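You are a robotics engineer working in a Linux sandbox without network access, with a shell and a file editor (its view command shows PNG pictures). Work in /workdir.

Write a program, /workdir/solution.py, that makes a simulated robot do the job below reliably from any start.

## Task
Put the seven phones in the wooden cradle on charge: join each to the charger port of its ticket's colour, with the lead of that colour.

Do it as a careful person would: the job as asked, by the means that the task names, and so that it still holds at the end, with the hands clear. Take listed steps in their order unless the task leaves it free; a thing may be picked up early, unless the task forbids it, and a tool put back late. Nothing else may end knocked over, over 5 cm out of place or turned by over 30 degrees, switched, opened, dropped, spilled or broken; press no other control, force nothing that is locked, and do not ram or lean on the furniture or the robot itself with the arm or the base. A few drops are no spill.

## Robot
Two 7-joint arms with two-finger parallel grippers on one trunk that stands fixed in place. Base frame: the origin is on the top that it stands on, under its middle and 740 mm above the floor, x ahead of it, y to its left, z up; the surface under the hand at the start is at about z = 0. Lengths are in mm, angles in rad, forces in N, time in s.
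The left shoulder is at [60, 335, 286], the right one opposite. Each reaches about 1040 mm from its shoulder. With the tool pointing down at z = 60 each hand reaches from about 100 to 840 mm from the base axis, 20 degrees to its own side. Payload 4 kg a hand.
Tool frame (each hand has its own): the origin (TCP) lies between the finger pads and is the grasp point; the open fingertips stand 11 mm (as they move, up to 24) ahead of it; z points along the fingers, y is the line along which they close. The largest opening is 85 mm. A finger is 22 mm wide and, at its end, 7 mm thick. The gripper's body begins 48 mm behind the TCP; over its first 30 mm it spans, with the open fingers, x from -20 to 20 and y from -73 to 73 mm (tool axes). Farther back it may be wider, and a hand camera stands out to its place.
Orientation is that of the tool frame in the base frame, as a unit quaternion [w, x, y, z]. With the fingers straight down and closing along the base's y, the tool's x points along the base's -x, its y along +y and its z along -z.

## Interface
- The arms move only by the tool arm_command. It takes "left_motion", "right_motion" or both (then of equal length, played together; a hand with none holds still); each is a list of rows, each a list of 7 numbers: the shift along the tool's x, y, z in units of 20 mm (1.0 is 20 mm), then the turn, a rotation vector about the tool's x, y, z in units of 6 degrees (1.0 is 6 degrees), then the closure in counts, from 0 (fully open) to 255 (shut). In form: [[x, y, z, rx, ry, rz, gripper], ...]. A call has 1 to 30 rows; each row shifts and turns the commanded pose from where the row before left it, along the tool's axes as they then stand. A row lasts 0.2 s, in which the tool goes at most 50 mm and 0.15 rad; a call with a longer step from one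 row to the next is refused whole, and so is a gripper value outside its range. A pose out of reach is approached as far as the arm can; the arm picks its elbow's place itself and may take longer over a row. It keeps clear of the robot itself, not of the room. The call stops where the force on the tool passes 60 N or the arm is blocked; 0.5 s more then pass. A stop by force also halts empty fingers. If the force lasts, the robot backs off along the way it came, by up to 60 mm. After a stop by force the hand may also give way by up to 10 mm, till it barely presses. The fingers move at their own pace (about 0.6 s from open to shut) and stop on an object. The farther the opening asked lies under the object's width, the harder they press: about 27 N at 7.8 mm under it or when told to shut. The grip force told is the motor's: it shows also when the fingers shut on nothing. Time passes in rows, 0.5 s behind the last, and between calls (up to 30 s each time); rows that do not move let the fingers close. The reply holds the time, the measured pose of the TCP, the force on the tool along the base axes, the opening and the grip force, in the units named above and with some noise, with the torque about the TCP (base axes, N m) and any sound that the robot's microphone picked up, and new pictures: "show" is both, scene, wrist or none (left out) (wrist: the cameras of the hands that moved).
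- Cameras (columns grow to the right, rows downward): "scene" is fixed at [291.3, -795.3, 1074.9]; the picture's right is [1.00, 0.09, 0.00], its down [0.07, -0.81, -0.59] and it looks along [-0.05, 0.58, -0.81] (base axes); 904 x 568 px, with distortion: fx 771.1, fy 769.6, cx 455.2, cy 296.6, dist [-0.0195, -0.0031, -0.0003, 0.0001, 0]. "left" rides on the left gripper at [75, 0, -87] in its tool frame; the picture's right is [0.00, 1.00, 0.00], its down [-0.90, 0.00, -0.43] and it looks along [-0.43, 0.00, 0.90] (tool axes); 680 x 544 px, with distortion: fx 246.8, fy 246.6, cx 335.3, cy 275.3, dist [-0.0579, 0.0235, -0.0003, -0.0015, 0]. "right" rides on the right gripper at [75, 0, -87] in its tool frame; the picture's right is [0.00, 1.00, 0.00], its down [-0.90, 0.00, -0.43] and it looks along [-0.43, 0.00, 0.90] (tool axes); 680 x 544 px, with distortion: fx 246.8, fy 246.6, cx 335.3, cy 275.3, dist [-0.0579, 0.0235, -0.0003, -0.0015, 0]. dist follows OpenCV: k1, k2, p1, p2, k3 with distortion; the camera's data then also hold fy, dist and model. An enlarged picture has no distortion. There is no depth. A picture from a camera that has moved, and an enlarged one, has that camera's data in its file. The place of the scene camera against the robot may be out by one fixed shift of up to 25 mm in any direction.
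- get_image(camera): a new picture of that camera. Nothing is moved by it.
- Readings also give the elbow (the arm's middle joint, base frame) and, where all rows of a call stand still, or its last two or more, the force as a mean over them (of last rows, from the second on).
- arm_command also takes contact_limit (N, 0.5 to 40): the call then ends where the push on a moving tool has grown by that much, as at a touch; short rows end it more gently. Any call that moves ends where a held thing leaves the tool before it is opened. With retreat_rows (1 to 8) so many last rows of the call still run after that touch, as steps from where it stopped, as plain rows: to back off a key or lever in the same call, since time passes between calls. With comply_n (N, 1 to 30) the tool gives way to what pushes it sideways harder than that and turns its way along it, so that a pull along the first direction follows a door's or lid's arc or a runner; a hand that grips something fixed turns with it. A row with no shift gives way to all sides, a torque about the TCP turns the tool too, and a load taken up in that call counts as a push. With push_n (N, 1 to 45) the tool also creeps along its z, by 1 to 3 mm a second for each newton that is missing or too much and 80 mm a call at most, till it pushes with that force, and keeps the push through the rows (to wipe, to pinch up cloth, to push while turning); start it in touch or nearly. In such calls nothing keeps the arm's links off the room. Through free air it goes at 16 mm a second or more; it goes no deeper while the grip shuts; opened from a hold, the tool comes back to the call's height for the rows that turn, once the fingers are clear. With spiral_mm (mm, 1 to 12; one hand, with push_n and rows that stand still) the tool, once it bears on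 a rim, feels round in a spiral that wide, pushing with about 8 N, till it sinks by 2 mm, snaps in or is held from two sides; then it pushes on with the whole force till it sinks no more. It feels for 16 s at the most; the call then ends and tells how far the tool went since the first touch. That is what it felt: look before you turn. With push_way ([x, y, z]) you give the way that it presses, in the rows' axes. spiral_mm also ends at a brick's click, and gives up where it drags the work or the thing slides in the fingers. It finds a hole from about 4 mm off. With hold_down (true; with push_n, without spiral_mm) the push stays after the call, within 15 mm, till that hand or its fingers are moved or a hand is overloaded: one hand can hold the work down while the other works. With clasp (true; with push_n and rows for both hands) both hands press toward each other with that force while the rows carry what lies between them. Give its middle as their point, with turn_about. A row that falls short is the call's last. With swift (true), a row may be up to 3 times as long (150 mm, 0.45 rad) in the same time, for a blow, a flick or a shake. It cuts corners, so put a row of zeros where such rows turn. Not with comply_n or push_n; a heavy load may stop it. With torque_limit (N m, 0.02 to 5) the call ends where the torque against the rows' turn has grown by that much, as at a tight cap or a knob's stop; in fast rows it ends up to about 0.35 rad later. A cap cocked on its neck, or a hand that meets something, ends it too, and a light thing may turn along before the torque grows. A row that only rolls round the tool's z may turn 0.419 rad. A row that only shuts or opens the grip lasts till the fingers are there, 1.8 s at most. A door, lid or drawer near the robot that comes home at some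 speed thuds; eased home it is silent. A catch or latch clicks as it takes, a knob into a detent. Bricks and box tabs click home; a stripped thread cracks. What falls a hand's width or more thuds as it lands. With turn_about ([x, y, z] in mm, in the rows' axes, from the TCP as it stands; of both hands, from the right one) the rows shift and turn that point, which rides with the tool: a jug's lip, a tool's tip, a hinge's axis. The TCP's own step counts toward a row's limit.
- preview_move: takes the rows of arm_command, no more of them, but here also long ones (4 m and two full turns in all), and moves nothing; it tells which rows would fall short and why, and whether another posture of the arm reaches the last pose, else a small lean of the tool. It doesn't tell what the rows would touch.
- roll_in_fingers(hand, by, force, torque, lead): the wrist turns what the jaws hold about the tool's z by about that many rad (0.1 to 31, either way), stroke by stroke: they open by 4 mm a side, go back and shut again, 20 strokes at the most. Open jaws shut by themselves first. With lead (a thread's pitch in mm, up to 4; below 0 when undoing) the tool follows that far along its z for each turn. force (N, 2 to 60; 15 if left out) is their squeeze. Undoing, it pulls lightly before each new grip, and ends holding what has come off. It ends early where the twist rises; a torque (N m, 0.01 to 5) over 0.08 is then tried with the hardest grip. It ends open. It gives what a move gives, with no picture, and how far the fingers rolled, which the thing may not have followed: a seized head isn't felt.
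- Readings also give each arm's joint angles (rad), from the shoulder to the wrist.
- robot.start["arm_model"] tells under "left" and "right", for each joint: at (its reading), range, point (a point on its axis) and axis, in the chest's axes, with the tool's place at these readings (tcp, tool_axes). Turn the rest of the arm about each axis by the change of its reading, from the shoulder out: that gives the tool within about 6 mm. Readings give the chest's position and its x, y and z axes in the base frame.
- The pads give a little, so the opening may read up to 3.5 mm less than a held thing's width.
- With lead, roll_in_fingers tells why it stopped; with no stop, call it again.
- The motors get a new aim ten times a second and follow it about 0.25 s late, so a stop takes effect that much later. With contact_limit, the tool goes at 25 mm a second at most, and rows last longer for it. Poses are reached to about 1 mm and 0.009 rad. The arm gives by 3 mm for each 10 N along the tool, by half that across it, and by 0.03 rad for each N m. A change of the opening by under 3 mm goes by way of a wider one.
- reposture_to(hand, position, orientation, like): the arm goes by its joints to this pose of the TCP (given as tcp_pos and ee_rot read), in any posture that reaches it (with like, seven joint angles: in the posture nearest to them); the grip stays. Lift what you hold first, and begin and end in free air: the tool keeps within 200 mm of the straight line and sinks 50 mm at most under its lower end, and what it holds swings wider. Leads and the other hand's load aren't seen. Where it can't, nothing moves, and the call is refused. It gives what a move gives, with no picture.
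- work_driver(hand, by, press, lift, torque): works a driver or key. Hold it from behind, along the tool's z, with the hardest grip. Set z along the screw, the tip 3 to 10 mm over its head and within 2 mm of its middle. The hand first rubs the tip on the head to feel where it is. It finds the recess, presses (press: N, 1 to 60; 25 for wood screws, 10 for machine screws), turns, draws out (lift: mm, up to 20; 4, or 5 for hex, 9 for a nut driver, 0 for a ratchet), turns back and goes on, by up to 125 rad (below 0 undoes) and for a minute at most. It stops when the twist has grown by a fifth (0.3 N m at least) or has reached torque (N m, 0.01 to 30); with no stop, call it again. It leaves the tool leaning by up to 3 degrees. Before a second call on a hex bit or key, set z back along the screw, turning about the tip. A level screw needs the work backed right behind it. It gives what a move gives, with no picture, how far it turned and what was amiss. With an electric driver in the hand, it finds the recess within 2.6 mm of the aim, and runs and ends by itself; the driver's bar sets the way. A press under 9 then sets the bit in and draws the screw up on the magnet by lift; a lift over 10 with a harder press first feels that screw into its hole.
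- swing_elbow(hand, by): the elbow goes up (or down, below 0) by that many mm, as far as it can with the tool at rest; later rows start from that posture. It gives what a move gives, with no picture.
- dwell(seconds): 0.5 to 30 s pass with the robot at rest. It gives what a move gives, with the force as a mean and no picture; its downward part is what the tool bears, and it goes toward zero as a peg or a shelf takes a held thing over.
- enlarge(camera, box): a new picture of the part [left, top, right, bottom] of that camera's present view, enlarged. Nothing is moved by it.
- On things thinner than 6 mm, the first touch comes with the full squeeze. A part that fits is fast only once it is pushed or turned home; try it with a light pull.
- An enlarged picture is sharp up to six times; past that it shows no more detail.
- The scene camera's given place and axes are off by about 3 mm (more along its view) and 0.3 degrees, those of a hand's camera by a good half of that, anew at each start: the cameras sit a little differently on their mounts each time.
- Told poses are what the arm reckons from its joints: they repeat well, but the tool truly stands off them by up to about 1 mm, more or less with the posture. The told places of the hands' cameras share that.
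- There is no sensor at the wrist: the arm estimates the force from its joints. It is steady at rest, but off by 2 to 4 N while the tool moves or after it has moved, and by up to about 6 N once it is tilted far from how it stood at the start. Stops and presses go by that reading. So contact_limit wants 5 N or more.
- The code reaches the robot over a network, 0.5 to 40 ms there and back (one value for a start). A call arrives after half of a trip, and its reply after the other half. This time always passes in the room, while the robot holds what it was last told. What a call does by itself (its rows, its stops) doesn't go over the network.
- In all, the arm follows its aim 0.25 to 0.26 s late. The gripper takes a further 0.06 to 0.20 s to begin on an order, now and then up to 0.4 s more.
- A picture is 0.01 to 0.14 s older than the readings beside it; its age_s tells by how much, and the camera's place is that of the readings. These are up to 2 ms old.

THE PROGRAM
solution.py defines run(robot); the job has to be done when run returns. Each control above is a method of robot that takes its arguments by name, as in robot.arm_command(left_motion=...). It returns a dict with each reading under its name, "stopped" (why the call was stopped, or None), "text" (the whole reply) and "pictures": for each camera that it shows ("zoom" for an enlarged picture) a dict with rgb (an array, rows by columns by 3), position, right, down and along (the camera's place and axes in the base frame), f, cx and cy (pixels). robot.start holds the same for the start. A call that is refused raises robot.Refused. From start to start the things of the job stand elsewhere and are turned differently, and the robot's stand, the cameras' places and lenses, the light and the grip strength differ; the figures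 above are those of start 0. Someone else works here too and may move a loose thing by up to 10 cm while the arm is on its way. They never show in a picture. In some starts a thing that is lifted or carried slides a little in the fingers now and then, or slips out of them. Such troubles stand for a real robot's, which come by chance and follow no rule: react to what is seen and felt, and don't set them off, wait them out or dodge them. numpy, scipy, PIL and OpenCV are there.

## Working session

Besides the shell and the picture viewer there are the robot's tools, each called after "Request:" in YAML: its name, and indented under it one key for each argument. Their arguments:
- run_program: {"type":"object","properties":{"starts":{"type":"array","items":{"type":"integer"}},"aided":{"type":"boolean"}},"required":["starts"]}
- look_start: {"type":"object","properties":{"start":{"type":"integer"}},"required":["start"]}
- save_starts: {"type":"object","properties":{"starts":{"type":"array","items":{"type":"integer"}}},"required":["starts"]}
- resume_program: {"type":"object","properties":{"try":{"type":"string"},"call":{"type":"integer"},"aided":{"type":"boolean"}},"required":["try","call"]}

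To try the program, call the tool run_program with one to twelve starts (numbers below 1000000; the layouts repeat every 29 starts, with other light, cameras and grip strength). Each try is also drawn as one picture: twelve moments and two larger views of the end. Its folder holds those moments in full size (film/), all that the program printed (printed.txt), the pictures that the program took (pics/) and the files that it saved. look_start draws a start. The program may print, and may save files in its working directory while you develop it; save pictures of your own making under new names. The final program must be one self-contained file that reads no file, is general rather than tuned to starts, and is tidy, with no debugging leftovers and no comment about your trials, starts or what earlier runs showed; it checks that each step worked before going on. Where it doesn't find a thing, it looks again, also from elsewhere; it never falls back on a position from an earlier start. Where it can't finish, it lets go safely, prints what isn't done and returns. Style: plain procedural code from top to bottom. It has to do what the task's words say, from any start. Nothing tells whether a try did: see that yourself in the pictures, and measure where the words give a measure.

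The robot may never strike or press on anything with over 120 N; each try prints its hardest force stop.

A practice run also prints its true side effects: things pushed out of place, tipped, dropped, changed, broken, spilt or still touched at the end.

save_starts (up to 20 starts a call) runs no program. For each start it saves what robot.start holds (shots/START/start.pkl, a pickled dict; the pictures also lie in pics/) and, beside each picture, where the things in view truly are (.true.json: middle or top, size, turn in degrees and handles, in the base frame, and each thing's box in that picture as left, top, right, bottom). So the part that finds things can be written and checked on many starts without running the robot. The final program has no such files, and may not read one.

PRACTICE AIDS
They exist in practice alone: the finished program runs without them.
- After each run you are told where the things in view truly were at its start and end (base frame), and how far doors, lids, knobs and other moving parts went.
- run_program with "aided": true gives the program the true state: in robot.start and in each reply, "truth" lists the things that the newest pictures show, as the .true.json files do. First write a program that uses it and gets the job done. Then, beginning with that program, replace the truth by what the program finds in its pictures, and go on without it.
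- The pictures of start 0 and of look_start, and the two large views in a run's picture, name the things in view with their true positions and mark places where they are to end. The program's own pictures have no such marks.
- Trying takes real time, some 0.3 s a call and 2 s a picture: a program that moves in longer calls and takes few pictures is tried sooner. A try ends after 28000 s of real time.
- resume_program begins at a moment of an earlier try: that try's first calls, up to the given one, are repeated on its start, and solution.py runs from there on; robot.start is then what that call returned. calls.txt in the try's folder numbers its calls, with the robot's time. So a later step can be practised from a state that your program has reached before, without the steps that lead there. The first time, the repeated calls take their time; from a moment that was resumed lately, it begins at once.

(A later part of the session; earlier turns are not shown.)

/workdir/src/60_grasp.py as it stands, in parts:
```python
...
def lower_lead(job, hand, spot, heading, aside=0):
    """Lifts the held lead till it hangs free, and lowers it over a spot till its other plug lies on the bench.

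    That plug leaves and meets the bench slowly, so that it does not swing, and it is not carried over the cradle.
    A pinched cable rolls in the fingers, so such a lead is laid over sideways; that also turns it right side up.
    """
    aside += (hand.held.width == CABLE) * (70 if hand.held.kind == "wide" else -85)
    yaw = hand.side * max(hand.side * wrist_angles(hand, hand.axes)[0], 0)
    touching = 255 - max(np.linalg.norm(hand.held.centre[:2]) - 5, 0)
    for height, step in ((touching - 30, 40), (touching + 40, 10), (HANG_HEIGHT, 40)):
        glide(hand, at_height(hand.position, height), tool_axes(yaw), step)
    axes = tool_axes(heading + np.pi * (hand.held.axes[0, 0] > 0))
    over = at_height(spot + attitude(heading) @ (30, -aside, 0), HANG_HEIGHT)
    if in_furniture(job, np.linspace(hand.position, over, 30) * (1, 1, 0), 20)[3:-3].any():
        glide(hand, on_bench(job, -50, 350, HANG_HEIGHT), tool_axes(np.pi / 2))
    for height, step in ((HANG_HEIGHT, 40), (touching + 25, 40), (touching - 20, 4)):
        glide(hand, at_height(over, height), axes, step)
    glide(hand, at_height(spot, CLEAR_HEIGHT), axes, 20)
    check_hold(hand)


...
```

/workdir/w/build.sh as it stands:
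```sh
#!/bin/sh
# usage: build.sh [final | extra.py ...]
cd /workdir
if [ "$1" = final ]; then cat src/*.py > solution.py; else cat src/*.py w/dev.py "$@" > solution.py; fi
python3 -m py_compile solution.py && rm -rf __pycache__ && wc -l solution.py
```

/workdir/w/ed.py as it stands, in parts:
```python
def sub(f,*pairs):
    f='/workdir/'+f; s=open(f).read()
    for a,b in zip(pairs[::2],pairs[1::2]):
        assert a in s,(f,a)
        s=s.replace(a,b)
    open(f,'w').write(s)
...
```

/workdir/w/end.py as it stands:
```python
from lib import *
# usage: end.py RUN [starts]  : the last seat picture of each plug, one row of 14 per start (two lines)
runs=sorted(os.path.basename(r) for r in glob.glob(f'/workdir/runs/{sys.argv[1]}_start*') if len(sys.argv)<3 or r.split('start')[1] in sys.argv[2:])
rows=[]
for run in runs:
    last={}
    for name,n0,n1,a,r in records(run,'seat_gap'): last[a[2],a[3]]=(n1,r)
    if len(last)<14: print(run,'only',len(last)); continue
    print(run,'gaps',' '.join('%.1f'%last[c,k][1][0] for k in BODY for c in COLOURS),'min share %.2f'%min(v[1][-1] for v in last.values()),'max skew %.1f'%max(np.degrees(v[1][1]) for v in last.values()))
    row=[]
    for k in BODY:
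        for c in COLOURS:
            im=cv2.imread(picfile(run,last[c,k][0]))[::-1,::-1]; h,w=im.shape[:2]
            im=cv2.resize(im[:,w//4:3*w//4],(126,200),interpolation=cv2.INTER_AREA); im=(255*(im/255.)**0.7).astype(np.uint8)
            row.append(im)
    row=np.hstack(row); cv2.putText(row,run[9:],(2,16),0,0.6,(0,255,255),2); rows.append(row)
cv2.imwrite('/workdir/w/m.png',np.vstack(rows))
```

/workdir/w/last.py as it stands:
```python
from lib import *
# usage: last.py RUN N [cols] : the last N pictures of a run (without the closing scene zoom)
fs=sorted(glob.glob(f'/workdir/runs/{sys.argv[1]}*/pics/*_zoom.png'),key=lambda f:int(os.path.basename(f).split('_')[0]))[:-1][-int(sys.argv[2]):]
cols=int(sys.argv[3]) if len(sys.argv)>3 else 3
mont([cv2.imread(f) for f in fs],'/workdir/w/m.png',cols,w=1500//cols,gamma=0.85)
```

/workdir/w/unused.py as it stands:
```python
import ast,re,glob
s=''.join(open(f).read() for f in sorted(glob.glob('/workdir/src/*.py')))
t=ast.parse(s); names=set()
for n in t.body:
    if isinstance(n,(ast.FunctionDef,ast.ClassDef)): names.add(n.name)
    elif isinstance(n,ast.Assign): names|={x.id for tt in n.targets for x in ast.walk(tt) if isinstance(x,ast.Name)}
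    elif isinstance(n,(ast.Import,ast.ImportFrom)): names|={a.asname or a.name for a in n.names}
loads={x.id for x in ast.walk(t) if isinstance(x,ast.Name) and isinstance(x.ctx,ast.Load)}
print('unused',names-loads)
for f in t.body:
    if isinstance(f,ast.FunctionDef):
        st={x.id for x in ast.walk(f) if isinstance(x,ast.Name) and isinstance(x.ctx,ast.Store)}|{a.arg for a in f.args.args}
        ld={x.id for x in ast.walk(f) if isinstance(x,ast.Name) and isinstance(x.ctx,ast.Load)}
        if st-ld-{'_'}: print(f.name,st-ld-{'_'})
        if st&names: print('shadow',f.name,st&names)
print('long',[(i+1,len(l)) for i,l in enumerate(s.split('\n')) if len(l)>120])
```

```bash
cd /workdir && python3 w/lg.py 030_start127 578 760 | cut -c1-190; python3 w/last.py 030 8 4
```

```text
#583 >lay_out left 235.80
#583 >lay_aside left 235.80
#592 move left [596.6 478.3 25.3] F [-1.2 -1. -0.1] w 3.10
#594 >work_on green
#600 >start_lead green
#600 guesses_on = (<green wide [593.0 507.8 3.] ypr[96. -0. 0.] s0.96>, <green narrow [673.0 480.8 3.] ypr[48. -0. 0.] s1.00>, <green narrow [601.0 400.8 3.] ypr[-126. -0. 0.] s0.62>)
#606 seen = (<green wide [592.5 509.9 3.9] ypr[93.5 -2. 1.8] s0.46>)
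#606 plan_grip = <[592.8 504.9 24.7] ypr[-93.5 -0. 0.] o23.0 held=<green wide w16.0 rTrue [-5. 0. 20.7] ypr[0. -0. 0.]> room=2.5 s7.20>
#608 move left [592.4 505. 24.3] F [-0.4 -0.7 -1.4] w 22.30
#609 picked w 16.10
#619 plug_lies_near = True
#622 way_past_cables = [-0.0 -31.1 -0.]
#624 held <green wide w16.0 rTrue [-5.6 0.2 20.3] ypr[0. -0. 0.]> pic624
#624 port = ([399.6 -119.6 26.], 0.76)
#626 move left [383.5 -120.2 46.4] F [-8.6 -0.3 1.1] w 16.1 heard: snap
#627 move left [383.8 -120.2 46.5] F [-15.1 1.6 2.8] w 16.10
#630 plug_in = True
#630 >work_on green
#630 >finish_lead green narrow
#637 seen = (<green narrow [308.5 -237.0 2.0] ypr[-74.3 0.1 -3.5] s0.50>)
#637 plan_grip = <[307.1 -232.2 24.7] ypr[74.3 -0. 0.] o19.5 held=<green narrow w12.5 rTrue [-5. 0. 21.7] ypr[0. -0. 0.]> room=2.5 s5.20>
#639 move right [306.7 -232.2 26.2] F [-1.8 -0.1 -0.8] w 19.90
#640 picked w 12.40
#643 way_past_cables = [0. 0. 0.]
#645 held <green narrow w12.5 rTrue [-5.4 -0.3 23.2] ypr[0. -0. 0.]> pic645
#645 port = ([469.9 -46.1 72.5], 0.80)
#647 move right [453.1 -45.8 95.6] F [3. -0.3 -3.4] w 12.4 heard: snap | STOP limit
#648 move right [454.8 -45.1 95.4] F [-14.4 -3.5 3.2] w 12.40
#651 plug_in = True
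#651 pop (False, False)
#653 END real 276.1 cpu 6.14
```

View /workdir/w/m.png

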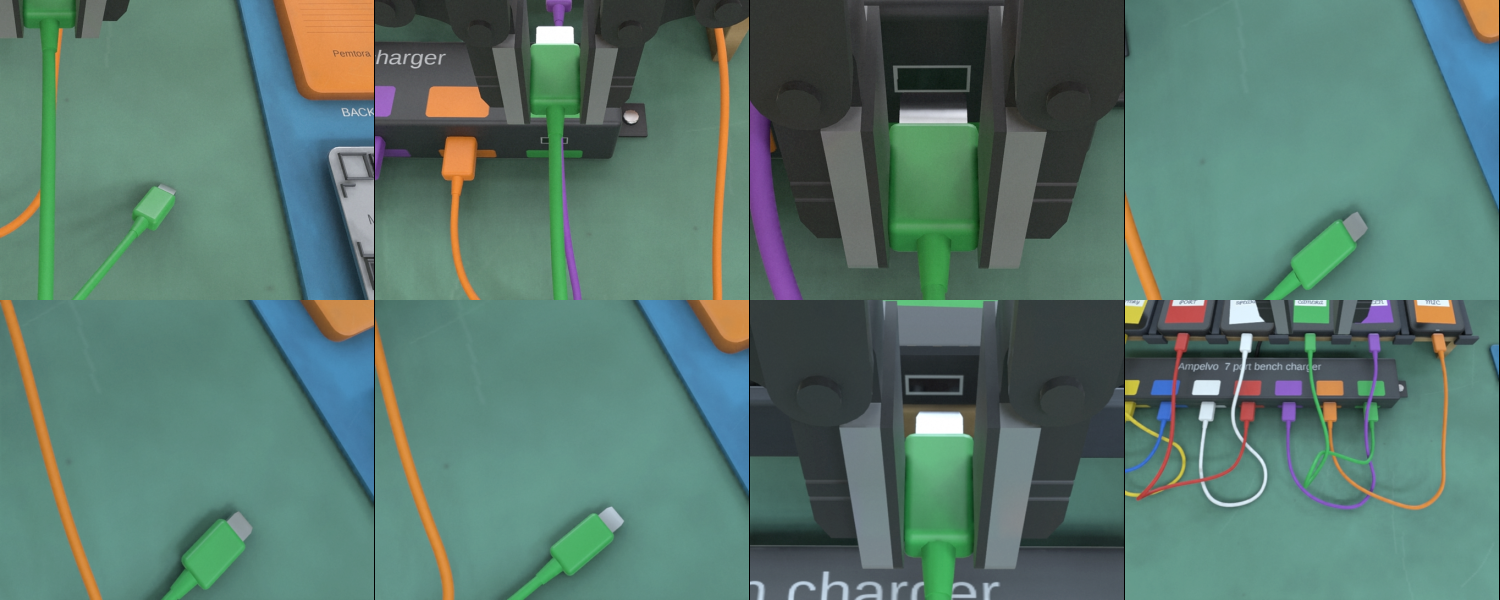

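```bash
cd /workdir && python3 - <<'E'
import sys; sys.path.insert(0,'w')
from ed import *
sub('src/60_grasp.py','''    That plug leaves and meets the bench slowly, so that it does not swing, and it is not carried over the cradle.
    A pinched cable rolls in the fingers, so such a lead is laid over sideways; that also turns it right side up.
''','''    That plug leaves and meets the bench slowly, so that it does not swing, and it is not carried over the cradle.
    It meets the bench farther right by aside. A pinched cable rolls in the fingers, so such a lead is laid over
    sideways in any case, which leaves its narrow plug on the right.
''')
E
cat w/c_eval2.py | head -40; time python3 w/c_eval2.py 2>&1 | tail -30
```

```text
from lib import *
import collections
old={}
for f in sorted(glob.glob('/workdir/src_026/*.py'))[:2]: exec(open(f).read(),old)
D=pickle.load(open('colours.pkl','rb'))
G=collections.defaultdict(list)
for d in D:
    if np.isfinite(d['bench']).all(): G[d['run'],d['n']].append(d)
keys=[k for i,k in enumerate(G) if G[k][0]['bench'][1]>0.7 or G[k][0]['bench'][1]>0.6 and i%4==0 or i%25==0]
print(len(G),len(keys)); res=[]; bench=[]
for run,n in keys:
    ds=G[run,n]; rgb0=cv2.imread(picfile(run,n))[...,::-1].copy(); lev=ds[0]['bench'][1]; bal=newbal(ds[0]['balance'])
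    for target in (0,0.88) if 0.66<lev<0.85 else (0,):
        rgb=np.clip(rgb0*(target/lev),0,255).astype(np.uint8) if target else rgb0
        a,b=dict(rgb=rgb),dict(rgb=rgb); old['add_colours'](a,bal); add_colours(b,bal)
        if not target: ref=b['labels']==BENCH
        bench.append((target,run,n,*[1-(p['labels'][ref]==BENCH).mean() for p in (a,b)]))
        for d in ds:
            s=[sample(p['labels'],d['px'],smooth=False)==number_of(d['colour']) for p in (a,b)]
            if 'cable' in d['src']: s=[x.reshape(5,3).any(1) for x in s]
            res.append((run,n,d['src'],d['colour'],s[0].mean(),s[1].mean(),target))
for t in (0,0.88):
    print('target',t,'bench lost>3%',[sum(b[k]>0.03 for b in bench if b[0]==t) for k in (3,4)],'of',sum(b[0]==t for b in bench))
    for src in sorted({r[2] for r in res}):
        print('%-12s'%src,*['%s %d: %d>%d '%(c[:3],len(x),(x[:,0]<0.7).sum(),(x[:,1]<0.7).sum()) for c in COLOURS if len(x:=np.array([r[4:6] for r in res if r[2]==src and r[3]==c and r[6]==t]))])
print('worse',[(r[0][1:3]+'s'+r[0][9:],)+r[1:4] for r in res if r[5]<0.7<=r[4] and not r[6]][:20])
print('bad',[(r[0][1:3]+'s'+r[0][9:],)+r[1:4]+r[6:] for r in res if r[5]<0.7 and r[2] in('close',)][:30])
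Traceback (most recent call last):
  File "/workdir/w/c_eval2.py", line 5, in <module>
    D=pickle.load(open('colours.pkl','rb'))
                  ~~~~^^^^^^^^^^^^^^^^^^^^
FileNotFoundError: [Errno 2] No such file or directory: 'colours.pkl'
real	0m0.478s
user	0m0.620s
sys	0m0.052s
```

```bash
cd /workdir/w && time python3 c_eval2.py 2>&1 | tail -30
```

```text
2493 357
target 0 bench lost>3% [np.int64(4), np.int64(0)] of 357
close        red 31: 0>0  ora 58: 3>1  yel 39: 0>0  gre 54: 0>0  blu 34: 0>0  pur 44: 0>0  whi 49: 0>0 
close_cable  red 31: 0>0  ora 51: 0>0  yel 38: 0>0  gre 54: 0>0  blu 34: 0>0  pur 42: 0>0  whi 49: 0>0 
map          red 22: 0>0  ora 32: 0>0  yel 19: 0>0  gre 48: 0>0  blu 44: 0>0  pur 46: 0>0  whi 31: 0>0 
map_cable    red 21: 0>0  ora 32: 2>2  yel 20: 0>0  gre 45: 0>0  blu 44: 0>0  pur 46: 1>1  whi 32: 1>1 
target 0.88 bench lost>3% [np.int64(147), np.int64(1)] of 181
close        red 11: 0>0  ora 26: 9>2  yel 13: 0>0  gre 24: 0>0  blu 14: 0>0  pur 12: 0>0  whi 29: 0>0 
close_cable  red 11: 0>0  ora 23: 0>0  yel 13: 0>0  gre 24: 0>0  blu 14: 0>0  pur 11: 0>0  whi 29: 0>0 
map          red 12: 0>0  ora 30: 0>0  yel 9: 0>0  gre 26: 0>0  blu 21: 0>0  pur 24: 0>0  whi 21: 0>0 
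map_cable    red 12: 0>0  ora 30: 2>2  yel 9: 0>0  gre 25: 0>0  blu 21: 0>0  pur 24: 0>0  whi 22: 0>0 
worse []
bad [('26s110', 508, 'close', 'orange', 0), ('26s129', 429, 'close', 'orange', 0.88), ('26s129', 429, 'close', 'orange', 0.88)]
real	4m39.038s
user	4m36.893s
sys	0m3.715s
```

```bash
cd /workdir && python3 w/unused.py; w/build.sh && rm -rf src_031 && cp -r src src_031 && df -h /workdir | tail -1
```

```text
unused {'run'}
long []
1426 solution.py
/dev/vda        252G  6.2G   75G   8% /
```

Request:
run_program:
  starts: [132,133,134,135,136,137,138,139,140,141,142,143]

```text
start 132: the program ran to its end; ended at 948 s after 560 calls; force stops 0; side effects: none; picture: runs/031_start132/film.png
truly, at the start (base frame, mm): blue charging lead middle [177.0, 158.0, 3.0]; blue wide plug middle [272.0, 178.0, 5.0], turned -91.0 degrees; blue narrow plug middle [272.0, 136.0, 4.0], turned -91.0 degrees; yellow charging lead middle [234.0, 336.0, 2.0]; yellow wide plug middle [321.0, 381.0, 4.0], turned -75.0 degrees; yellow narrow plug middle [330.0, 342.0, 4.0], turned -75.0 degrees; red charging lead middle [240.0, 208.0, 2.0]; red wide plug middle [308.0, 278.0, 4.0], turned -56.0 degrees; red narrow plug middle [329.0, 244.0, 4.0], turned -56.0 degrees; white charging lead middle [196.0, -8.0, 2.0]; white wide plug middle [288.0, 27.0, 4.0], turned -78.0 degrees; white narrow plug middle [290.0, -12.0, 4.0], turned -80.0 degrees; green charging lead middle [181.0, -89.0, 2.0]; green wide plug middle [269.0, -59.0, 4.0], turned -81.0 degrees; green narrow plug middle [280.0, -96.0, 4.0], turned -87.0 degrees; purple charging lead middle [200.0, 80.0, 2.0]
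truly, at the end (base frame, mm): blue charging lead middle [295.0, 258.0, 51.0]; blue wide plug middle [338.0, 180.0, 26.0], turned -90.0 degrees; blue narrow plug middle [408.0, 308.0, 73.0], turned -90.0 degrees; yellow charging lead middle [301.0, 203.0, 29.0]; yellow wide plug middle [339.0, 230.0, 26.0], turned -90.0 degrees; yellow narrow plug middle [408.0, 232.0, 73.0], turned -90.0 degrees; red charging lead middle [293.0, 135.0, 58.0]; red wide plug middle [339.0, 80.0, 26.0], turned -90.0 degrees; red narrow plug middle [408.0, 156.0, 73.0], turned -90.0 degrees; white charging lead middle [295.0, 93.0, 28.0]; white wide plug middle [339.0, 130.0, 26.0], turned -90.0 degrees; white narrow plug middle [408.0, 80.0, 73.0], turned -90.0 degrees; green charging lead middle [292.0, -22.0, 63.0]; green wide plug middle [338.0, -70.0, 26.0], turned -90.0 degrees; green narrow plug middle [408.0, 4.0, 73.0], turned -90.0 degrees; purple charging lead middle [290.0, -33.0, 32.0]

start 133: the program ran to its end; ended at 997 s after 584 calls; force stops 0; side effects: none; picture: runs/031_start133/film.png
truly, at the start (base frame, mm): blue charging lead middle [265.0, 9.0, 2.0]; blue wide plug middle [362.0, 22.0, 4.0], turned -94.0 degrees; blue narrow plug middle [358.0, -18.0, 4.0], turned -94.0 degrees; yellow charging lead middle [279.0, 153.0, 2.0]; yellow wide plug middle [361.0, 195.0, 4.0], turned -64.0 degrees; yellow narrow plug middle [378.0, 158.0, 4.0], turned -64.0 degrees; red charging lead middle [198.0, 112.0, 2.0]; red wide plug middle [296.0, 108.0, 4.0], turned -104.0 degrees; red narrow plug middle [285.0, 69.0, 4.0], turned -104.0 degrees; white charging lead middle [270.0, -165.0, 2.0]; white wide plug middle [360.0, -125.0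, 4.0], turned -78.0 degrees; white narrow plug middle [367.0, -165.0, 4.0], turned -78.0 degrees; green charging lead middle [182.0, -233.0, 2.0]; green wide plug middle [275.0, -203.0, 4.0], turned -84.0 degrees; green narrow plug middle [277.0, -243.0, 4.0], turned -84.0 degrees; purple charging lead middle [250.0, -70.0, 2.0]
truly, at the end (base frame, mm): blue charging lead middle [344.0, 108.0, 51.0]; blue wide plug middle [388.0, 30.0, 26.0], turned -90.0 degrees; blue narrow plug middle [458.0, 158.0, 73.0], turned -90.0 degrees; yellow charging lead middle [336.0, 83.0, 62.0]; yellow wide plug middle [388.0, 80.0, 26.0], turned -90.0 degrees; yellow narrow plug middle [458.0, 82.0, 73.0], turned -90.0 degrees; red charging lead middle [343.0, -15.0, 57.0]; red wide plug middle [388.0, -70.0, 26.0], turned -90.0 degrees; red narrow plug middle [458.0, 6.0, 73.0], turned -90.0 degrees; white charging lead middle [346.0, -57.0, 28.0]; white wide plug middle [389.0, -20.0, 26.0], turned -90.0 degrees; white narrow plug middle [458.0, -69.0, 73.0], turned -91.0 degrees; green charging lead middle [341.0, -173.0, 62.0]; green wide plug middle [388.0, -220.0, 26.0], turned -90.0 degrees; green narrow plug middle [458.0, -146.0, 73.0], turned -90.0 degrees; purple charging lead middle [341.0, -183.0, 30.0]

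start 134: the program ran to its end; ended at 915 s after 554 calls; force stops 0; side effects: none; picture: runs/031_start134/film.png
truly, at the start (base frame, mm): blue charging lead middle [277.0, 107.0, 2.0]; blue wide plug middle [374.0, 121.0, 4.0], turned -93.0 degrees; blue narrow plug middle [370.0, 81.0, 4.0], turned -93.0 degrees; yellow charging lead middle [241.0, 283.0, 4.0]; yellow wide plug middle [333.0, 319.0, 4.0], turned -81.0 degrees; yellow narrow plug middle [338.0, 271.0, 4.0], turned -85.0 degrees; red charging lead middle [261.0, 232.0, 2.0]; red wide plug middle [357.0, 228.0, 4.0], turned -105.0 degrees; red narrow plug middle [349.0, 189.0, 4.0], turned -105.0 degrees; white charging lead middle [271.0, -44.0, 2.0]; white wide plug middle [368.0, -30.0, 4.0], turned -94.0 degrees; white narrow plug middle [364.0, -70.0, 4.0], turned -94.0 degrees; green charging lead middle [186.0, -72.0, 2.0]; green wide plug middle [279.0, -100.0, 4.0], turned -119.0 degrees; green narrow plug middle [259.0, -134.0, 4.0], turned -119.0 degrees; purple charging lead middle [205.0, 46.0, 2.0]
truly, at the end (base frame, mm): blue charging lead middle [345.0, 208.0, 51.0]; blue wide plug middle [388.0, 130.0, 26.0], turned -90.0 degrees; blue narrow plug middle [458.0, 258.0, 73.0], turned -90.0 degrees; yellow charging lead middle [351.0, 153.0, 29.0]; yellow wide plug middle [388.0, 180.0, 26.0], turned -90.0 degrees; yellow narrow plug middle [458.0, 182.0, 73.0], turned -90.0 degrees; red charging lead middle [343.0, 85.0, 58.0]; red wide plug middle [388.0, 30.0, 26.0], turned -90.0 degrees; red narrow plug middle [458.0, 106.0, 73.0], turned -90.0 degrees; white charging lead middle [350.0, 39.0, 28.0]; white wide plug middle [388.0, 80.0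, 26.0], turned -90.0 degrees; white narrow plug middle [457.0, 30.0, 74.0], turned -90.0 degrees; green charging lead middle [343.0, -68.0, 58.0]; green wide plug middle [389.0, -120.0, 26.0], turned -90.0 degrees; green narrow plug middle [457.0, -46.0, 72.0], turned -90.0 degrees; purple charging lead middle [341.0, -83.0, 31.0]

start 135: the program ran to its end; ended at 968 s after 560 calls; force stops 0; side effects: none; picture: runs/031_start135/film.png
truly, at the start (base frame, mm): blue charging lead middle [199.0, 68.0, 3.0]; blue wide plug middle [295.0, 71.0, 5.0], turned -99.0 degrees; blue narrow plug middle [289.0, 34.0, 4.0], turned -99.0 degrees; yellow charging lead middle [169.0, 243.0, 2.0]; yellow wide plug middle [264.0, 266.0, 4.0], turned -88.0 degrees; yellow narrow plug middle [264.0, 226.0, 4.0], turned -88.0 degrees; red charging lead middle [232.0, 112.0, 3.0]; red wide plug middle [314.0, 168.0, 4.0], turned -66.0 degrees; red narrow plug middle [326.0, 131.0, 4.0], turned -67.0 degrees; white charging lead middle [175.0, -111.0, 2.0]; white wide plug middle [268.0, -79.0, 4.0], turned -83.0 degrees; white narrow plug middle [271.0, -118.0, 4.0], turned -83.0 degrees; green charging lead middle [197.0, -197.0, 2.0]; green wide plug middle [286.0, -155.0, 4.0], turned -77.0 degrees; green narrow plug middle [294.0, -194.0, 4.0], turned -77.0 degrees; purple charging lead middle [206.0, -16.0, 2.0]
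truly, at the end (base frame, mm): blue charging lead middle [293.0, 158.0, 51.0]; blue wide plug middle [338.0, 80.0, 26.0], turned -90.0 degrees; blue narrow plug middle [408.0, 208.0, 73.0], turned -90.0 degrees; yellow charging lead middle [301.0, 103.0, 29.0]; yellow wide plug middle [338.0, 130.0, 26.0], turned -90.0 degrees; yellow narrow plug middle [407.0, 132.0, 73.0], turned -90.0 degrees; red charging lead middle [293.0, 35.0, 55.0]; red wide plug middle [338.0, -20.0, 25.0], turned -91.0 degrees; red narrow plug middle [408.0, 56.0, 73.0], turned -90.0 degrees; white charging lead middle [301.0, -11.0, 27.0]; white wide plug middle [338.0, 30.0, 25.0], turned -90.0 degrees; white narrow plug middle [407.0, -20.0, 74.0], turned -90.0 degrees; green charging lead middle [292.0, -119.0, 60.0]; green wide plug middle [339.0, -170.0, 26.0], turned -90.0 degrees; green narrow plug middle [408.0, -96.0, 73.0], turned -90.0 degrees; purple charging lead middle [291.0, -133.0, 30.0]

start 136: the program ran to its end; ended at 978 s after 579 calls; force stops 0; side effects: none; picture: runs/031_start136/film.png
truly, at the start (base frame, mm): blue charging lead middle [159.0, -7.0, 2.0]; blue wide plug middle [251.0, 25.0, 4.0], turned -83.0 degrees; blue narrow plug middle [255.0, -15.0, 4.0], turned -83.0 degrees; yellow charging lead middle [214.0, 188.0, 2.0]; yellow wide plug middle [312.0, 183.0, 4.0], turned -105.0 degrees; yellow narrow plug middle [300.0, 145.0, 4.0], turned -105.0 degrees; red charging lead middle [234.0, 55.0, 2.0]; red wide plug middle [326.0, 87.0, 4.0], turned -83.0 degrees; red narrow plug middle [330.0, 47.0, 4.0], turned -83.0 degrees; white charging lead middle [203.0, -158.0, 2.0]; white wide plug middle [295.0,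 -123.0, 4.0], turned -81.0 degrees; white narrow plug middle [299.0, -163.0, 4.0], turned -81.0 degrees; green charging lead middle [216.0, -253.0, 2.0]; green wide plug middle [301.0, -204.0, 4.0], turned -72.0 degrees; green narrow plug middle [312.0, -243.0, 4.0], turned -72.0 degrees; purple charging lead middle [215.0, -45.0, 2.0]
truly, at the end (base frame, mm): blue charging lead middle [295.0, 108.0, 51.0]; blue wide plug middle [338.0, 30.0, 26.0], turned -90.0 degrees; blue narrow plug middle [408.0, 158.0, 73.0], turned -90.0 degrees; yellow charging lead middle [300.0, 54.0, 29.0]; yellow wide plug middle [338.0, 80.0, 26.0], turned -90.0 degrees; yellow narrow plug middle [407.0, 82.0, 73.0], turned -90.0 degrees; red charging lead middle [293.0, -15.0, 58.0]; red wide plug middle [339.0, -70.0, 26.0], turned -90.0 degrees; red narrow plug middle [408.0, 6.0, 73.0], turned -90.0 degrees; white charging lead middle [295.0, -57.0, 28.0]; white wide plug middle [339.0, -20.0, 26.0], turned -90.0 degrees; white narrow plug middle [408.0, -69.0, 73.0], turned -90.0 degrees; green charging lead middle [293.0, -166.0, 58.0]; green wide plug middle [339.0, -220.0, 26.0], turned -90.0 degrees; green narrow plug middle [408.0, -146.0, 73.0], turned -90.0 degrees; purple charging lead middle [303.0, -197.0, 29.0]

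start 137: the program ran to its end; ended at 1090 s after 645 calls; force stops 0; side effects: none; picture: runs/031_start137/film.png
truly, at the start (base frame, mm): blue charging lead middle [248.0, 156.0, 3.0]; blue wide plug middle [346.0, 176.0, 4.0], turned -89.0 degrees; blue narrow plug middle [340.0, 136.0, 4.0], turned -90.0 degrees; yellow charging lead middle [204.0, 360.0, 2.0]; yellow wide plug middle [299.0, 336.0, 4.0], turned -116.0 degrees; yellow narrow plug middle [280.0, 301.0, 4.0], turned -116.0 degrees; red charging lead middle [224.0, 261.0, 2.0]; red wide plug middle [321.0, 253.0, 4.0], turned -107.0 degrees; red narrow plug middle [308.0, 215.0, 4.0], turned -107.0 degrees; white charging lead middle [254.0, -14.0, 2.0]; white wide plug middle [345.0, 21.0, 4.0], turned -80.0 degrees; white narrow plug middle [350.0, -18.0, 4.0], turned -80.0 degrees; green charging lead middle [206.0, -71.0, 2.0]; green wide plug middle [302.0, -53.0, 4.0], turned -91.0 degrees; green narrow plug middle [300.0, -93.0, 4.0], turned -91.0 degrees; purple charging lead middle [240.0, 104.0, 4.0]
truly, at the end (base frame, mm): blue charging lead middle [343.0, 255.0, 54.0]; blue wide plug middle [389.0, 180.0, 26.0], turned -90.0 degrees; blue narrow plug middle [458.0, 308.0, 73.0], turned -90.0 degrees; yellow charging lead middle [350.0, 205.0, 29.0]; yellow wide plug middle [388.0, 230.0, 26.0], turned -90.0 degrees; yellow narrow plug middle [458.0, 232.0, 73.0], turned -90.0 degrees; red charging lead middle [343.0, 135.0, 58.0]; red wide plug middle [388.0, 80.0, 26.0], turned -90.0 degrees; red narrow plug middle [458.0, 156.0, 73.0], turned -90.0 degrees; white charging lead middle [350.0, 89.0, 28.0]; white wide plug middle [389.0, 130.0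, 26.0], turned -90.0 degrees; white narrow plug middle [457.0, 79.0, 74.0], turned -90.0 degrees; green charging lead middle [342.0, -21.0, 63.0]; green wide plug middle [389.0, -70.0, 26.0], turned -90.0 degrees; green narrow plug middle [458.0, 4.0, 73.0], turned -90.0 degrees; purple charging lead middle [341.0, -33.0, 29.0]

start 138: the program ran to its end; ended at 967 s after 561 calls; force stops 0; side effects: none; picture: runs/031_start138/film.png
truly, at the start (base frame, mm): blue charging lead middle [219.0, 22.0, 2.0]; blue wide plug middle [316.0, 26.0, 4.0], turned -99.0 degrees; blue narrow plug middle [309.0, -13.0, 4.0], turned -99.0 degrees; yellow charging lead middle [142.0, 131.0, 2.0]; yellow wide plug middle [230.0, 172.0, 4.0], turned -77.0 degrees; yellow narrow plug middle [239.0, 133.0, 4.0], turned -77.0 degrees; red charging lead middle [217.0, 101.0, 2.0]; red wide plug middle [314.0, 127.0, 4.0], turned -97.0 degrees; red narrow plug middle [308.0, 88.0, 4.0], turned -97.0 degrees; white charging lead middle [233.0, -178.0, 2.0]; white wide plug middle [315.0, -126.0, 4.0], turned -69.0 degrees; white narrow plug middle [329.0, -164.0, 4.0], turned -69.0 degrees; green charging lead middle [219.0, -239.0, 2.0]; green wide plug middle [310.0, -204.0, 4.0], turned -82.0 degrees; green narrow plug middle [315.0, -244.0, 4.0], turned -82.0 degrees; purple charging lead middle [200.0, -70.0, 2.0]
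truly, at the end (base frame, mm): blue charging lead middle [295.0, 108.0, 50.0]; blue wide plug middle [339.0, 30.0, 26.0], turned -90.0 degrees; blue narrow plug middle [407.0, 158.0, 73.0], turned -90.0 degrees; yellow charging lead middle [301.0, 53.0, 29.0]; yellow wide plug middle [338.0, 80.0, 26.0], turned -90.0 degrees; yellow narrow plug middle [408.0, 82.0, 73.0], turned -90.0 degrees; red charging lead middle [295.0, -34.0, 72.0]; red wide plug middle [339.0, -70.0, 26.0], turned -90.0 degrees; red narrow plug middle [408.0, 6.0, 73.0], turned -90.0 degrees; white charging lead middle [295.0, -57.0, 28.0]; white wide plug middle [339.0, -20.0, 26.0], turned -90.0 degrees; white narrow plug middle [408.0, -69.0, 73.0], turned -90.0 degrees; green charging lead middle [292.0, -174.0, 64.0]; green wide plug middle [339.0, -220.0, 26.0], turned -90.0 degrees; green narrow plug middle [408.0, -146.0, 73.0], turned -90.0 degrees; purple charging lead middle [291.0, -184.0, 31.0]

start 139: the program ran to its end; ended at 996 s after 581 calls; force stops 0; side effects: none; picture: runs/031_start139/film.png
truly, at the start (base frame, mm): blue charging lead middle [243.0, 125.0, 2.0]; blue wide plug middle [340.0, 127.0, 4.0], turned -101.0 degrees; blue narrow plug middle [332.0, 88.0, 4.0], turned -101.0 degrees; yellow charging lead middle [234.0, 266.0, 2.0]; yellow wide plug middle [329.0, 289.0, 4.0], turned -88.0 degrees; yellow narrow plug middle [329.0, 249.0, 4.0], turned -88.0 degrees; red charging lead middle [281.0, 184.0, 2.0]; red wide plug middle [375.0, 208.0, 4.0], turned -88.0 degrees; red narrow plug middle [376.0, 168.0, 4.0], turned -88.0 degrees; white charging lead middle [193.0, 8.0, 2.0]; white wide plug middle [289.0,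 25.0, 4.0], turned -91.0 degrees; white narrow plug middle [287.0, -15.0, 4.0], turned -91.0 degrees; green charging lead middle [258.0, -88.0, 2.0]; green wide plug middle [348.0, -50.0, 4.0], turned -78.0 degrees; green narrow plug middle [355.0, -89.0, 4.0], turned -78.0 degrees; purple charging lead middle [264.0, 42.0, 3.0]
truly, at the end (base frame, mm): blue charging lead middle [345.0, 208.0, 51.0]; blue wide plug middle [389.0, 130.0, 26.0], turned -90.0 degrees; blue narrow plug middle [458.0, 258.0, 73.0], turned -90.0 degrees; yellow charging lead middle [351.0, 153.0, 29.0]; yellow wide plug middle [389.0, 180.0, 26.0], turned -90.0 degrees; yellow narrow plug middle [458.0, 182.0, 73.0], turned -90.0 degrees; red charging lead middle [343.0, 85.0, 58.0]; red wide plug middle [389.0, 30.0, 26.0], turned -90.0 degrees; red narrow plug middle [458.0, 106.0, 73.0], turned -90.0 degrees; white charging lead middle [350.0, 39.0, 28.0]; white wide plug middle [389.0, 80.0, 26.0], turned -90.0 degrees; white narrow plug middle [457.0, 30.0, 74.0], turned -91.0 degrees; green charging lead middle [341.0, -76.0, 64.0]; green wide plug middle [389.0, -120.0, 26.0], turned -90.0 degrees; green narrow plug middle [458.0, -46.0, 73.0], turned -90.0 degrees; purple charging lead middle [340.0, -82.0, 30.0]

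start 140: the program ran to its end; ended at 1016 s after 606 calls; force stops 0; side effects: none; picture: runs/031_start140/film.png
truly, at the start (base frame, mm): blue charging lead middle [241.0, 101.0, 2.0]; blue wide plug middle [335.0, 126.0, 4.0], turned -88.0 degrees; blue narrow plug middle [336.0, 86.0, 4.0], turned -88.0 degrees; yellow charging lead middle [319.0, 331.0, 2.0]; yellow wide plug middle [415.0, 314.0, 4.0], turned -112.0 degrees; yellow narrow plug middle [399.0, 277.0, 4.0], turned -112.0 degrees; red charging lead middle [272.0, 224.0, 2.0]; red wide plug middle [370.0, 224.0, 4.0], turned -102.0 degrees; red narrow plug middle [360.0, 185.0, 4.0], turned -102.0 degrees; white charging lead middle [248.0, -67.0, 3.0]; white wide plug middle [340.0, -27.0, 4.0], turned -79.0 degrees; white narrow plug middle [342.0, -67.0, 4.0], turned -79.0 degrees; green charging lead middle [240.0, -118.0, 3.0]; green wide plug middle [332.0, -106.0, 5.0], turned -96.0 degrees; green narrow plug middle [338.0, -144.0, 4.0], turned -96.0 degrees; purple charging lead middle [226.0, 23.0, 2.0]
truly, at the end (base frame, mm): blue charging lead middle [344.0, 207.0, 50.0]; blue wide plug middle [389.0, 130.0, 26.0], turned -90.0 degrees; blue narrow plug middle [458.0, 257.0, 73.0], turned -90.0 degrees; yellow charging lead middle [351.0, 153.0, 29.0]; yellow wide plug middle [389.0, 180.0, 26.0], turned -90.0 degrees; yellow narrow plug middle [458.0, 182.0, 73.0], turned -90.0 degrees; red charging lead middle [343.0, 85.0, 57.0]; red wide plug middle [389.0, 30.0, 26.0], turned -90.0 degrees; red narrow plug middle [458.0, 106.0, 73.0], turned -90.0 degrees; white charging lead middle [350.0, 39.0, 28.0]; white wide plug middle [389.0, 80.0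, 26.0], turned -90.0 degrees; white narrow plug middle [457.0, 29.0, 74.0], turned -90.0 degrees; green charging lead middle [341.0, -72.0, 63.0]; green wide plug middle [389.0, -120.0, 26.0], turned -90.0 degrees; green narrow plug middle [458.0, -46.0, 73.0], turned -90.0 degrees; purple charging lead middle [341.0, -84.0, 30.0]

start 141: the program ran to its end; ended at 988 s after 583 calls; force stops 0; side effects: none; picture: runs/031_start141/film.png
truly, at the start (base frame, mm): blue charging lead middle [220.0, 123.0, 2.0]; blue wide plug middle [318.0, 129.0, 4.0], turned -98.0 degrees; blue narrow plug middle [311.0, 90.0, 4.0], turned -98.0 degrees; yellow charging lead middle [207.0, 243.0, 3.0]; yellow wide plug middle [279.0, 308.0, 4.0], turned -58.0 degrees; yellow narrow plug middle [293.0, 285.0, 4.0], turned -53.0 degrees; red charging lead middle [231.0, 189.0, 3.0]; red wide plug middle [328.0, 208.0, 4.0], turned -89.0 degrees; red narrow plug middle [325.0, 170.0, 4.0], turned -90.0 degrees; white charging lead middle [200.0, -46.0, 2.0]; white wide plug middle [296.0, -26.0, 4.0], turned -90.0 degrees; white narrow plug middle [294.0, -66.0, 4.0], turned -90.0 degrees; green charging lead middle [196.0, -109.0, 2.0]; green wide plug middle [293.0, -97.0, 4.0], turned -95.0 degrees; green narrow plug middle [288.0, -137.0, 4.0], turned -95.0 degrees; purple charging lead middle [222.0, 52.0, 2.0]
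truly, at the end (base frame, mm): blue charging lead middle [295.0, 208.0, 50.0]; blue wide plug middle [338.0, 130.0, 26.0], turned -90.0 degrees; blue narrow plug middle [408.0, 258.0, 73.0], turned -90.0 degrees; yellow charging lead middle [302.0, 153.0, 29.0]; yellow wide plug middle [338.0, 180.0, 26.0], turned -90.0 degrees; yellow narrow plug middle [408.0, 182.0, 73.0], turned -90.0 degrees; red charging lead middle [291.0, 81.0, 60.0]; red wide plug middle [338.0, 30.0, 26.0], turned -90.0 degrees; red narrow plug middle [408.0, 106.0, 73.0], turned -90.0 degrees; white charging lead middle [295.0, 43.0, 28.0]; white wide plug middle [338.0, 80.0, 26.0], turned -90.0 degrees; white narrow plug middle [408.0, 30.0, 73.0], turned -90.0 degrees; green charging lead middle [292.0, -68.0, 60.0]; green wide plug middle [339.0, -120.0, 26.0], turned -90.0 degrees; green narrow plug middle [407.0, -46.0, 73.0], turned -90.0 degrees; purple charging lead middle [292.0, -83.0, 30.0]

start 142: the program ran to its end; ended at 1236 s after 721 calls; force stops 0; side effects: none; picture: runs/031_start142/film.png
truly, at the start (base frame, mm): blue charging lead middle [240.0, 109.0, 3.0]; blue wide plug middle [336.0, 128.0, 5.0], turned -91.0 degrees; blue narrow plug middle [335.0, 88.0, 4.0], turned -91.0 degrees; yellow charging lead middle [372.0, 352.0, 2.0]; yellow wide plug middle [463.0, 317.0, 4.0], turned -123.0 degrees; yellow narrow plug middle [441.0, 284.0, 4.0], turned -123.0 degrees; red charging lead middle [263.0, 155.0, 3.0]; red wide plug middle [345.0, 206.0, 4.0], turned -69.0 degrees; red narrow plug middle [358.0, 169.0, 4.0], turned -70.0 degrees; white charging lead middle [250.0, -46.0, 2.0]; white wide plug middle [346.0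, -26.0, 4.0], turned -90.0 degrees; white narrow plug middle [344.0, -66.0, 4.0], turned -90.0 degrees; green charging lead middle [232.0, -134.0, 2.0]; green wide plug middle [326.0, -107.0, 4.0], turned -86.0 degrees; green narrow plug middle [328.0, -147.0, 4.0], turned -86.0 degrees; purple charging lead middle [205.0, 35.0, 2.0]
truly, at the end (base frame, mm): blue charging lead middle [345.0, 208.0, 50.0]; blue wide plug middle [388.0, 130.0, 26.0], turned -90.0 degrees; blue narrow plug middle [458.0, 258.0, 73.0], turned -90.0 degrees; yellow charging lead middle [352.0, 152.0, 29.0]; yellow wide plug middle [388.0, 180.0, 26.0], turned -90.0 degrees; yellow narrow plug middle [458.0, 182.0, 73.0], turned -90.0 degrees; red charging lead middle [342.0, 84.0, 58.0]; red wide plug middle [389.0, 30.0, 26.0], turned -90.0 degrees; red narrow plug middle [458.0, 106.0, 73.0], turned -90.0 degrees; white charging lead middle [350.0, 39.0, 28.0]; white wide plug middle [388.0, 80.0, 26.0], turned -90.0 degrees; white narrow plug middle [457.0, 30.0, 74.0], turned -90.0 degrees; green charging lead middle [342.0, -70.0, 62.0]; green wide plug middle [389.0, -120.0, 26.0], turned -90.0 degrees; green narrow plug middle [458.0, -46.0, 73.0], turned -90.0 degrees; purple charging lead middle [342.0, -84.0, 30.0]

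start 143: the program ran to its end; ended at 929 s after 554 calls; force stops 0; side effects: none; picture: runs/031_start143/film.png
truly, at the start (base frame, mm): blue charging lead middle [241.0, 103.0, 2.0]; blue wide plug middle [336.0, 126.0, 4.0], turned -88.0 degrees; blue narrow plug middle [336.0, 86.0, 4.0], turned -88.0 degrees; yellow charging lead middle [200.0, 318.0, 2.0]; yellow wide plug middle [295.0, 296.0, 4.0], turned -115.0 degrees; yellow narrow plug middle [276.0, 260.0, 4.0], turned -115.0 degrees; red charging lead middle [244.0, 229.0, 2.0]; red wide plug middle [340.0, 253.0, 4.0], turned -97.0 degrees; red narrow plug middle [334.0, 213.0, 4.0], turned -97.0 degrees; white charging lead middle [258.0, -60.0, 2.0]; white wide plug middle [349.0, -24.0, 4.0], turned -81.0 degrees; white narrow plug middle [354.0, -64.0, 4.0], turned -81.0 degrees; green charging lead middle [239.0, -123.0, 2.0]; green wide plug middle [334.0, -101.0, 4.0], turned -89.0 degrees; green narrow plug middle [334.0, -141.0, 4.0], turned -89.0 degrees; purple charging lead middle [238.0, 37.0, 2.0]
truly, at the end (base frame, mm): blue charging lead middle [345.0, 208.0, 50.0]; blue wide plug middle [388.0, 130.0, 26.0], turned -90.0 degrees; blue narrow plug middle [458.0, 258.0, 73.0], turned -90.0 degrees; yellow charging lead middle [351.0, 153.0, 29.0]; yellow wide plug middle [388.0, 180.0, 26.0], turned -90.0 degrees; yellow narrow plug middle [458.0, 182.0, 73.0], turned -90.0 degrees; red charging lead middle [345.0, 71.0, 61.0]; red wide plug middle [389.0, 30.0, 26.0], turned -90.0 degrees; red narrow plug middle [458.0, 106.0, 73.0], turned -90.0 degrees; white charging lead middle [351.0, 39.0, 28.0]; white wide plug middle [388.0, 80.0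, 26.0], turned -90.0 degrees; white narrow plug middle [457.0, 29.0, 74.0], turned -90.0 degrees; green charging lead middle [342.0, -70.0, 62.0]; green wide plug middle [389.0, -120.0, 26.0], turned -90.0 degrees; green narrow plug middle [458.0, -46.0, 73.0], turned -90.0 degrees; purple charging lead middle [341.0, -84.0, 29.0]
```

```bash
cd /workdir; python3 w/lg.py 031 | cut -c1-220; python3 w/end.py 031
```

```text
start132 [bl] 35:Ple [re] 64:Ple 81:Sye 110:Fye [pu] 149:Ple 166:Sbl 195:Fbl 222:Swh 251:Fwh [gr] 288:Ple 306:Sre 336:Fre 362:Spu 392:Fpu 420:Sor 449:For 476:Sgr 507:Fgr #559 t948  END real 1506.24 cpu 59.18

start133 [re] 35:Ple [bl] 62:Ple 80:Sye 108:Fye [pu] 144:Ple 161:Sbl 190:Fbl 216:Swh 245:Fwh [gr] 282:Ple 300:Sre 330:Fre [or] 368:Ple 386:Spu 415:Fpu 443:Sor 472:For 500:Sgr 531:Fgr #583 t997  END real 1574.39 cpu 61.92

start134 [re] 35:Ple [bl] 62:Ple 80:Sye 109:Fye [pu] 145:Ple 162:Sbl 192:Fbl 218:Swh 246:Fwh [gr] 283:Ple 300:Sre 330:Fre 356:Spu 385:Fpu 413:Sor 445:For 472:Sgr 501:Fgr #553 t915  END real 1475.96 cpu 59.55

start135 [bl] 35:Ple [re] 63:Ple 80:Sye 108:Fye [pu] 145:Ple 162:Sbl 191:Fbl 217:Swh 246:Fwh [gr] 283:Ple 301:Sre 331:Fre 359:Spu 388:Fpu 416:Sor 448:For 475:Sgr 505:Fgr #559 t968  END real 1627.79 cpu 58.72

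start136 [re] 35:Ple [bl] 63:Ple [pu] 90:Ple 107:Sye 135:Fye 161:Sbl 190:Fbl 216:Swh 245:Fwh [gr] 282:Ple 300:Sre 330:Fre 358:Spu 387:Fpu 415:Sor 444:For 461:For 496:Sgr 526:Fgr #578 t978  END real 1560.45 cpu 61.74

start137 [re] 35:Ple [pu] 63:Ple [bl] !91 grip on blue lead missed! [bl] pinch 114:Ple 131:Sye 159:Fye 187:Sbl TWIST 206:LAYle 206:Ple 223:Sbl pinch 233:LAYle 233:Ple 250:Sbl 278:Fbl 304:Swh 333:Fwh [gr] 369:Ple 386:Sre 

start138 [re] 35:Ple [bl] 63:Ple 81:Sye 109:Fye [pu] 145:Ple 162:Sbl 191:Fbl 217:Swh 246:Fwh [gr] 283:Ple 301:Sre 331:Fre 359:Spu 388:Fpu 416:Sor 448:For 475:Sgr 506:Fgr #560 t967  END real 1629.32 cpu 58.86

start139 [re] 35:Ple [bl] 63:Ple [pu] 92:Ple 110:Sye 138:Fye [wh] 175:Ple 192:Sbl 221:Fbl 247:Swh 275:Fwh [gr] 311:Ple 329:Sre 359:Fre 385:Spu 414:Fpu 442:Sor 471:For 498:Sgr 528:Fgr #580 t996  END real 1666.88 cpu 61.23

start140 [re] 35:Ple [bl] 64:Ple 82:Sye 111:Fye [pu] 149:Ple 166:Sbl 176:LAYle 176:Ple 193:Sbl pinch 203:LAYle 203:Ple 220:Sbl 248:Fbl [gr] 284:Ple 301:Swh 329:Fwh 355:Sre 385:Fre 411:Spu 440:Fpu 468:Sor 497:For 524:Sgr 

start141 [bl] 35:Ple [pu] 63:Ple [re] 92:Ple 109:Sye 119:LAYle 139:Sye 167:Fye 193:Sbl 223:Fbl 249:Swh 278:Fwh [gr] 314:Ple 331:Sre 361:Fre 387:Spu 416:Fpu 444:Sor 473:For 500:Sgr 530:Fgr #582 t988  END real 1558.51 cpu 

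start142 [bl] 35:Ple [re] 63:Ple 80:Sye pinch 91:LAYle 91:Ple 108:Sye pinch 119:LAYle 119:Ple 136:Sye 170:Fye [pu] 206:Ple 223:Sbl 252:Fbl 278:Swh 307:Fwh [gr] 343:Ple 361:Sre !377 grip on red lead missed! 384:Sre !400 g

start143 [re] 35:Ple [bl] 62:Ple 80:Sye 109:Fye [pu] 147:Ple 164:Sbl 193:Fbl 219:Swh 247:Fwh [gr] 284:Ple 302:Sre 332:Fre 358:Spu 387:Fpu 415:Sor 444:For 471:Sgr 501:Fgr #553 t929  END real 1482.18 cpu 58.84

031_start132 gaps -0.4 -0.5 -0.8 -0.1 -0.3 -0.7 -0.2 -1.1 -1.0 0.4 -1.7 -1.0 -0.7 -1.0 min share 0.59 max skew 0.6
031_start133 gaps -0.3 -0.1 -0.4 0.1 -0.4 0.1 -0.3 -0.8 -1.0 -1.2 -0.4 -1.0 -0.6 -0.6 min share 0.62 max skew 0.8
031_start134 gaps -0.4 -1.8 -0.0 -2.6 -0.3 -2.5 -0.3 -1.3 -2.2 -1.1 -1.2 -0.9 -1.7 -0.8 min share 0.43 max skew 0.7
031_start135 gaps 1.2 1.2 0.8 0.9 0.1 0.6 0.9 -0.2 -1.7 0.4 -0.5 0.5 -0.6 0.1 min share 0.51 max skew 0.9
031_start136 gaps -2.1 -1.6 -0.8 -1.8 -0.8 -2.0 -2.2 -0.4 -1.0 -0.9 -1.8 -1.8 -2.0 -2.5 min share 0.56 max skew 0.7
031_start137 gaps -1.3 -0.6 -1.3 -0.6 -1.7 -1.4 -1.1 -2.0 -1.3 -1.4 -1.7 -1.9 -0.9 -2.3 min share 0.48 max skew 0.5
031_start138 gaps 1.2 0.9 1.2 0.5 1.0 0.9 1.2 -0.8 -0.7 -1.0 -0.8 -0.7 -0.6 -0.4 min share 0.48 max skew 0.7
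031_start139 gaps -1.1 -1.0 -1.3 -0.9 -1.4 -1.2 -1.0 -1.8 -1.4 -1.8 -1.3 -2.3 -1.3 -1.4 min share 0.40 max skew 1.0
031_start140 gaps -1.0 -0.4 -0.6 -0.5 -0.8 -0.1 -1.1 -1.4 -0.6 -1.2 -1.1 -1.4 -0.8 -1.3 min share 0.48 max skew 0.3
031_start141 gaps 0.6 0.8 0.6 0.6 0.8 0.6 0.6 -0.6 -0.3 -0.5 0.1 -0.5 -0.0 -0.2 min share 0.53 max skew 0.7
031_start142 gaps -0.5 0.2 0.2 -0.3 0.1 0.2 -0.2 -1.0 -1.4 -0.5 -1.1 -0.4 -1.1 -1.3 min share 0.30 max skew 0.4
031_start143 gaps 0.2 0.3 -0.1 0.5 0.0 0.1 -0.0 -0.3 -0.1 -0.2 -0.7 -0.5 -0.3 0.0 min share 0.40 max skew 0.6
```

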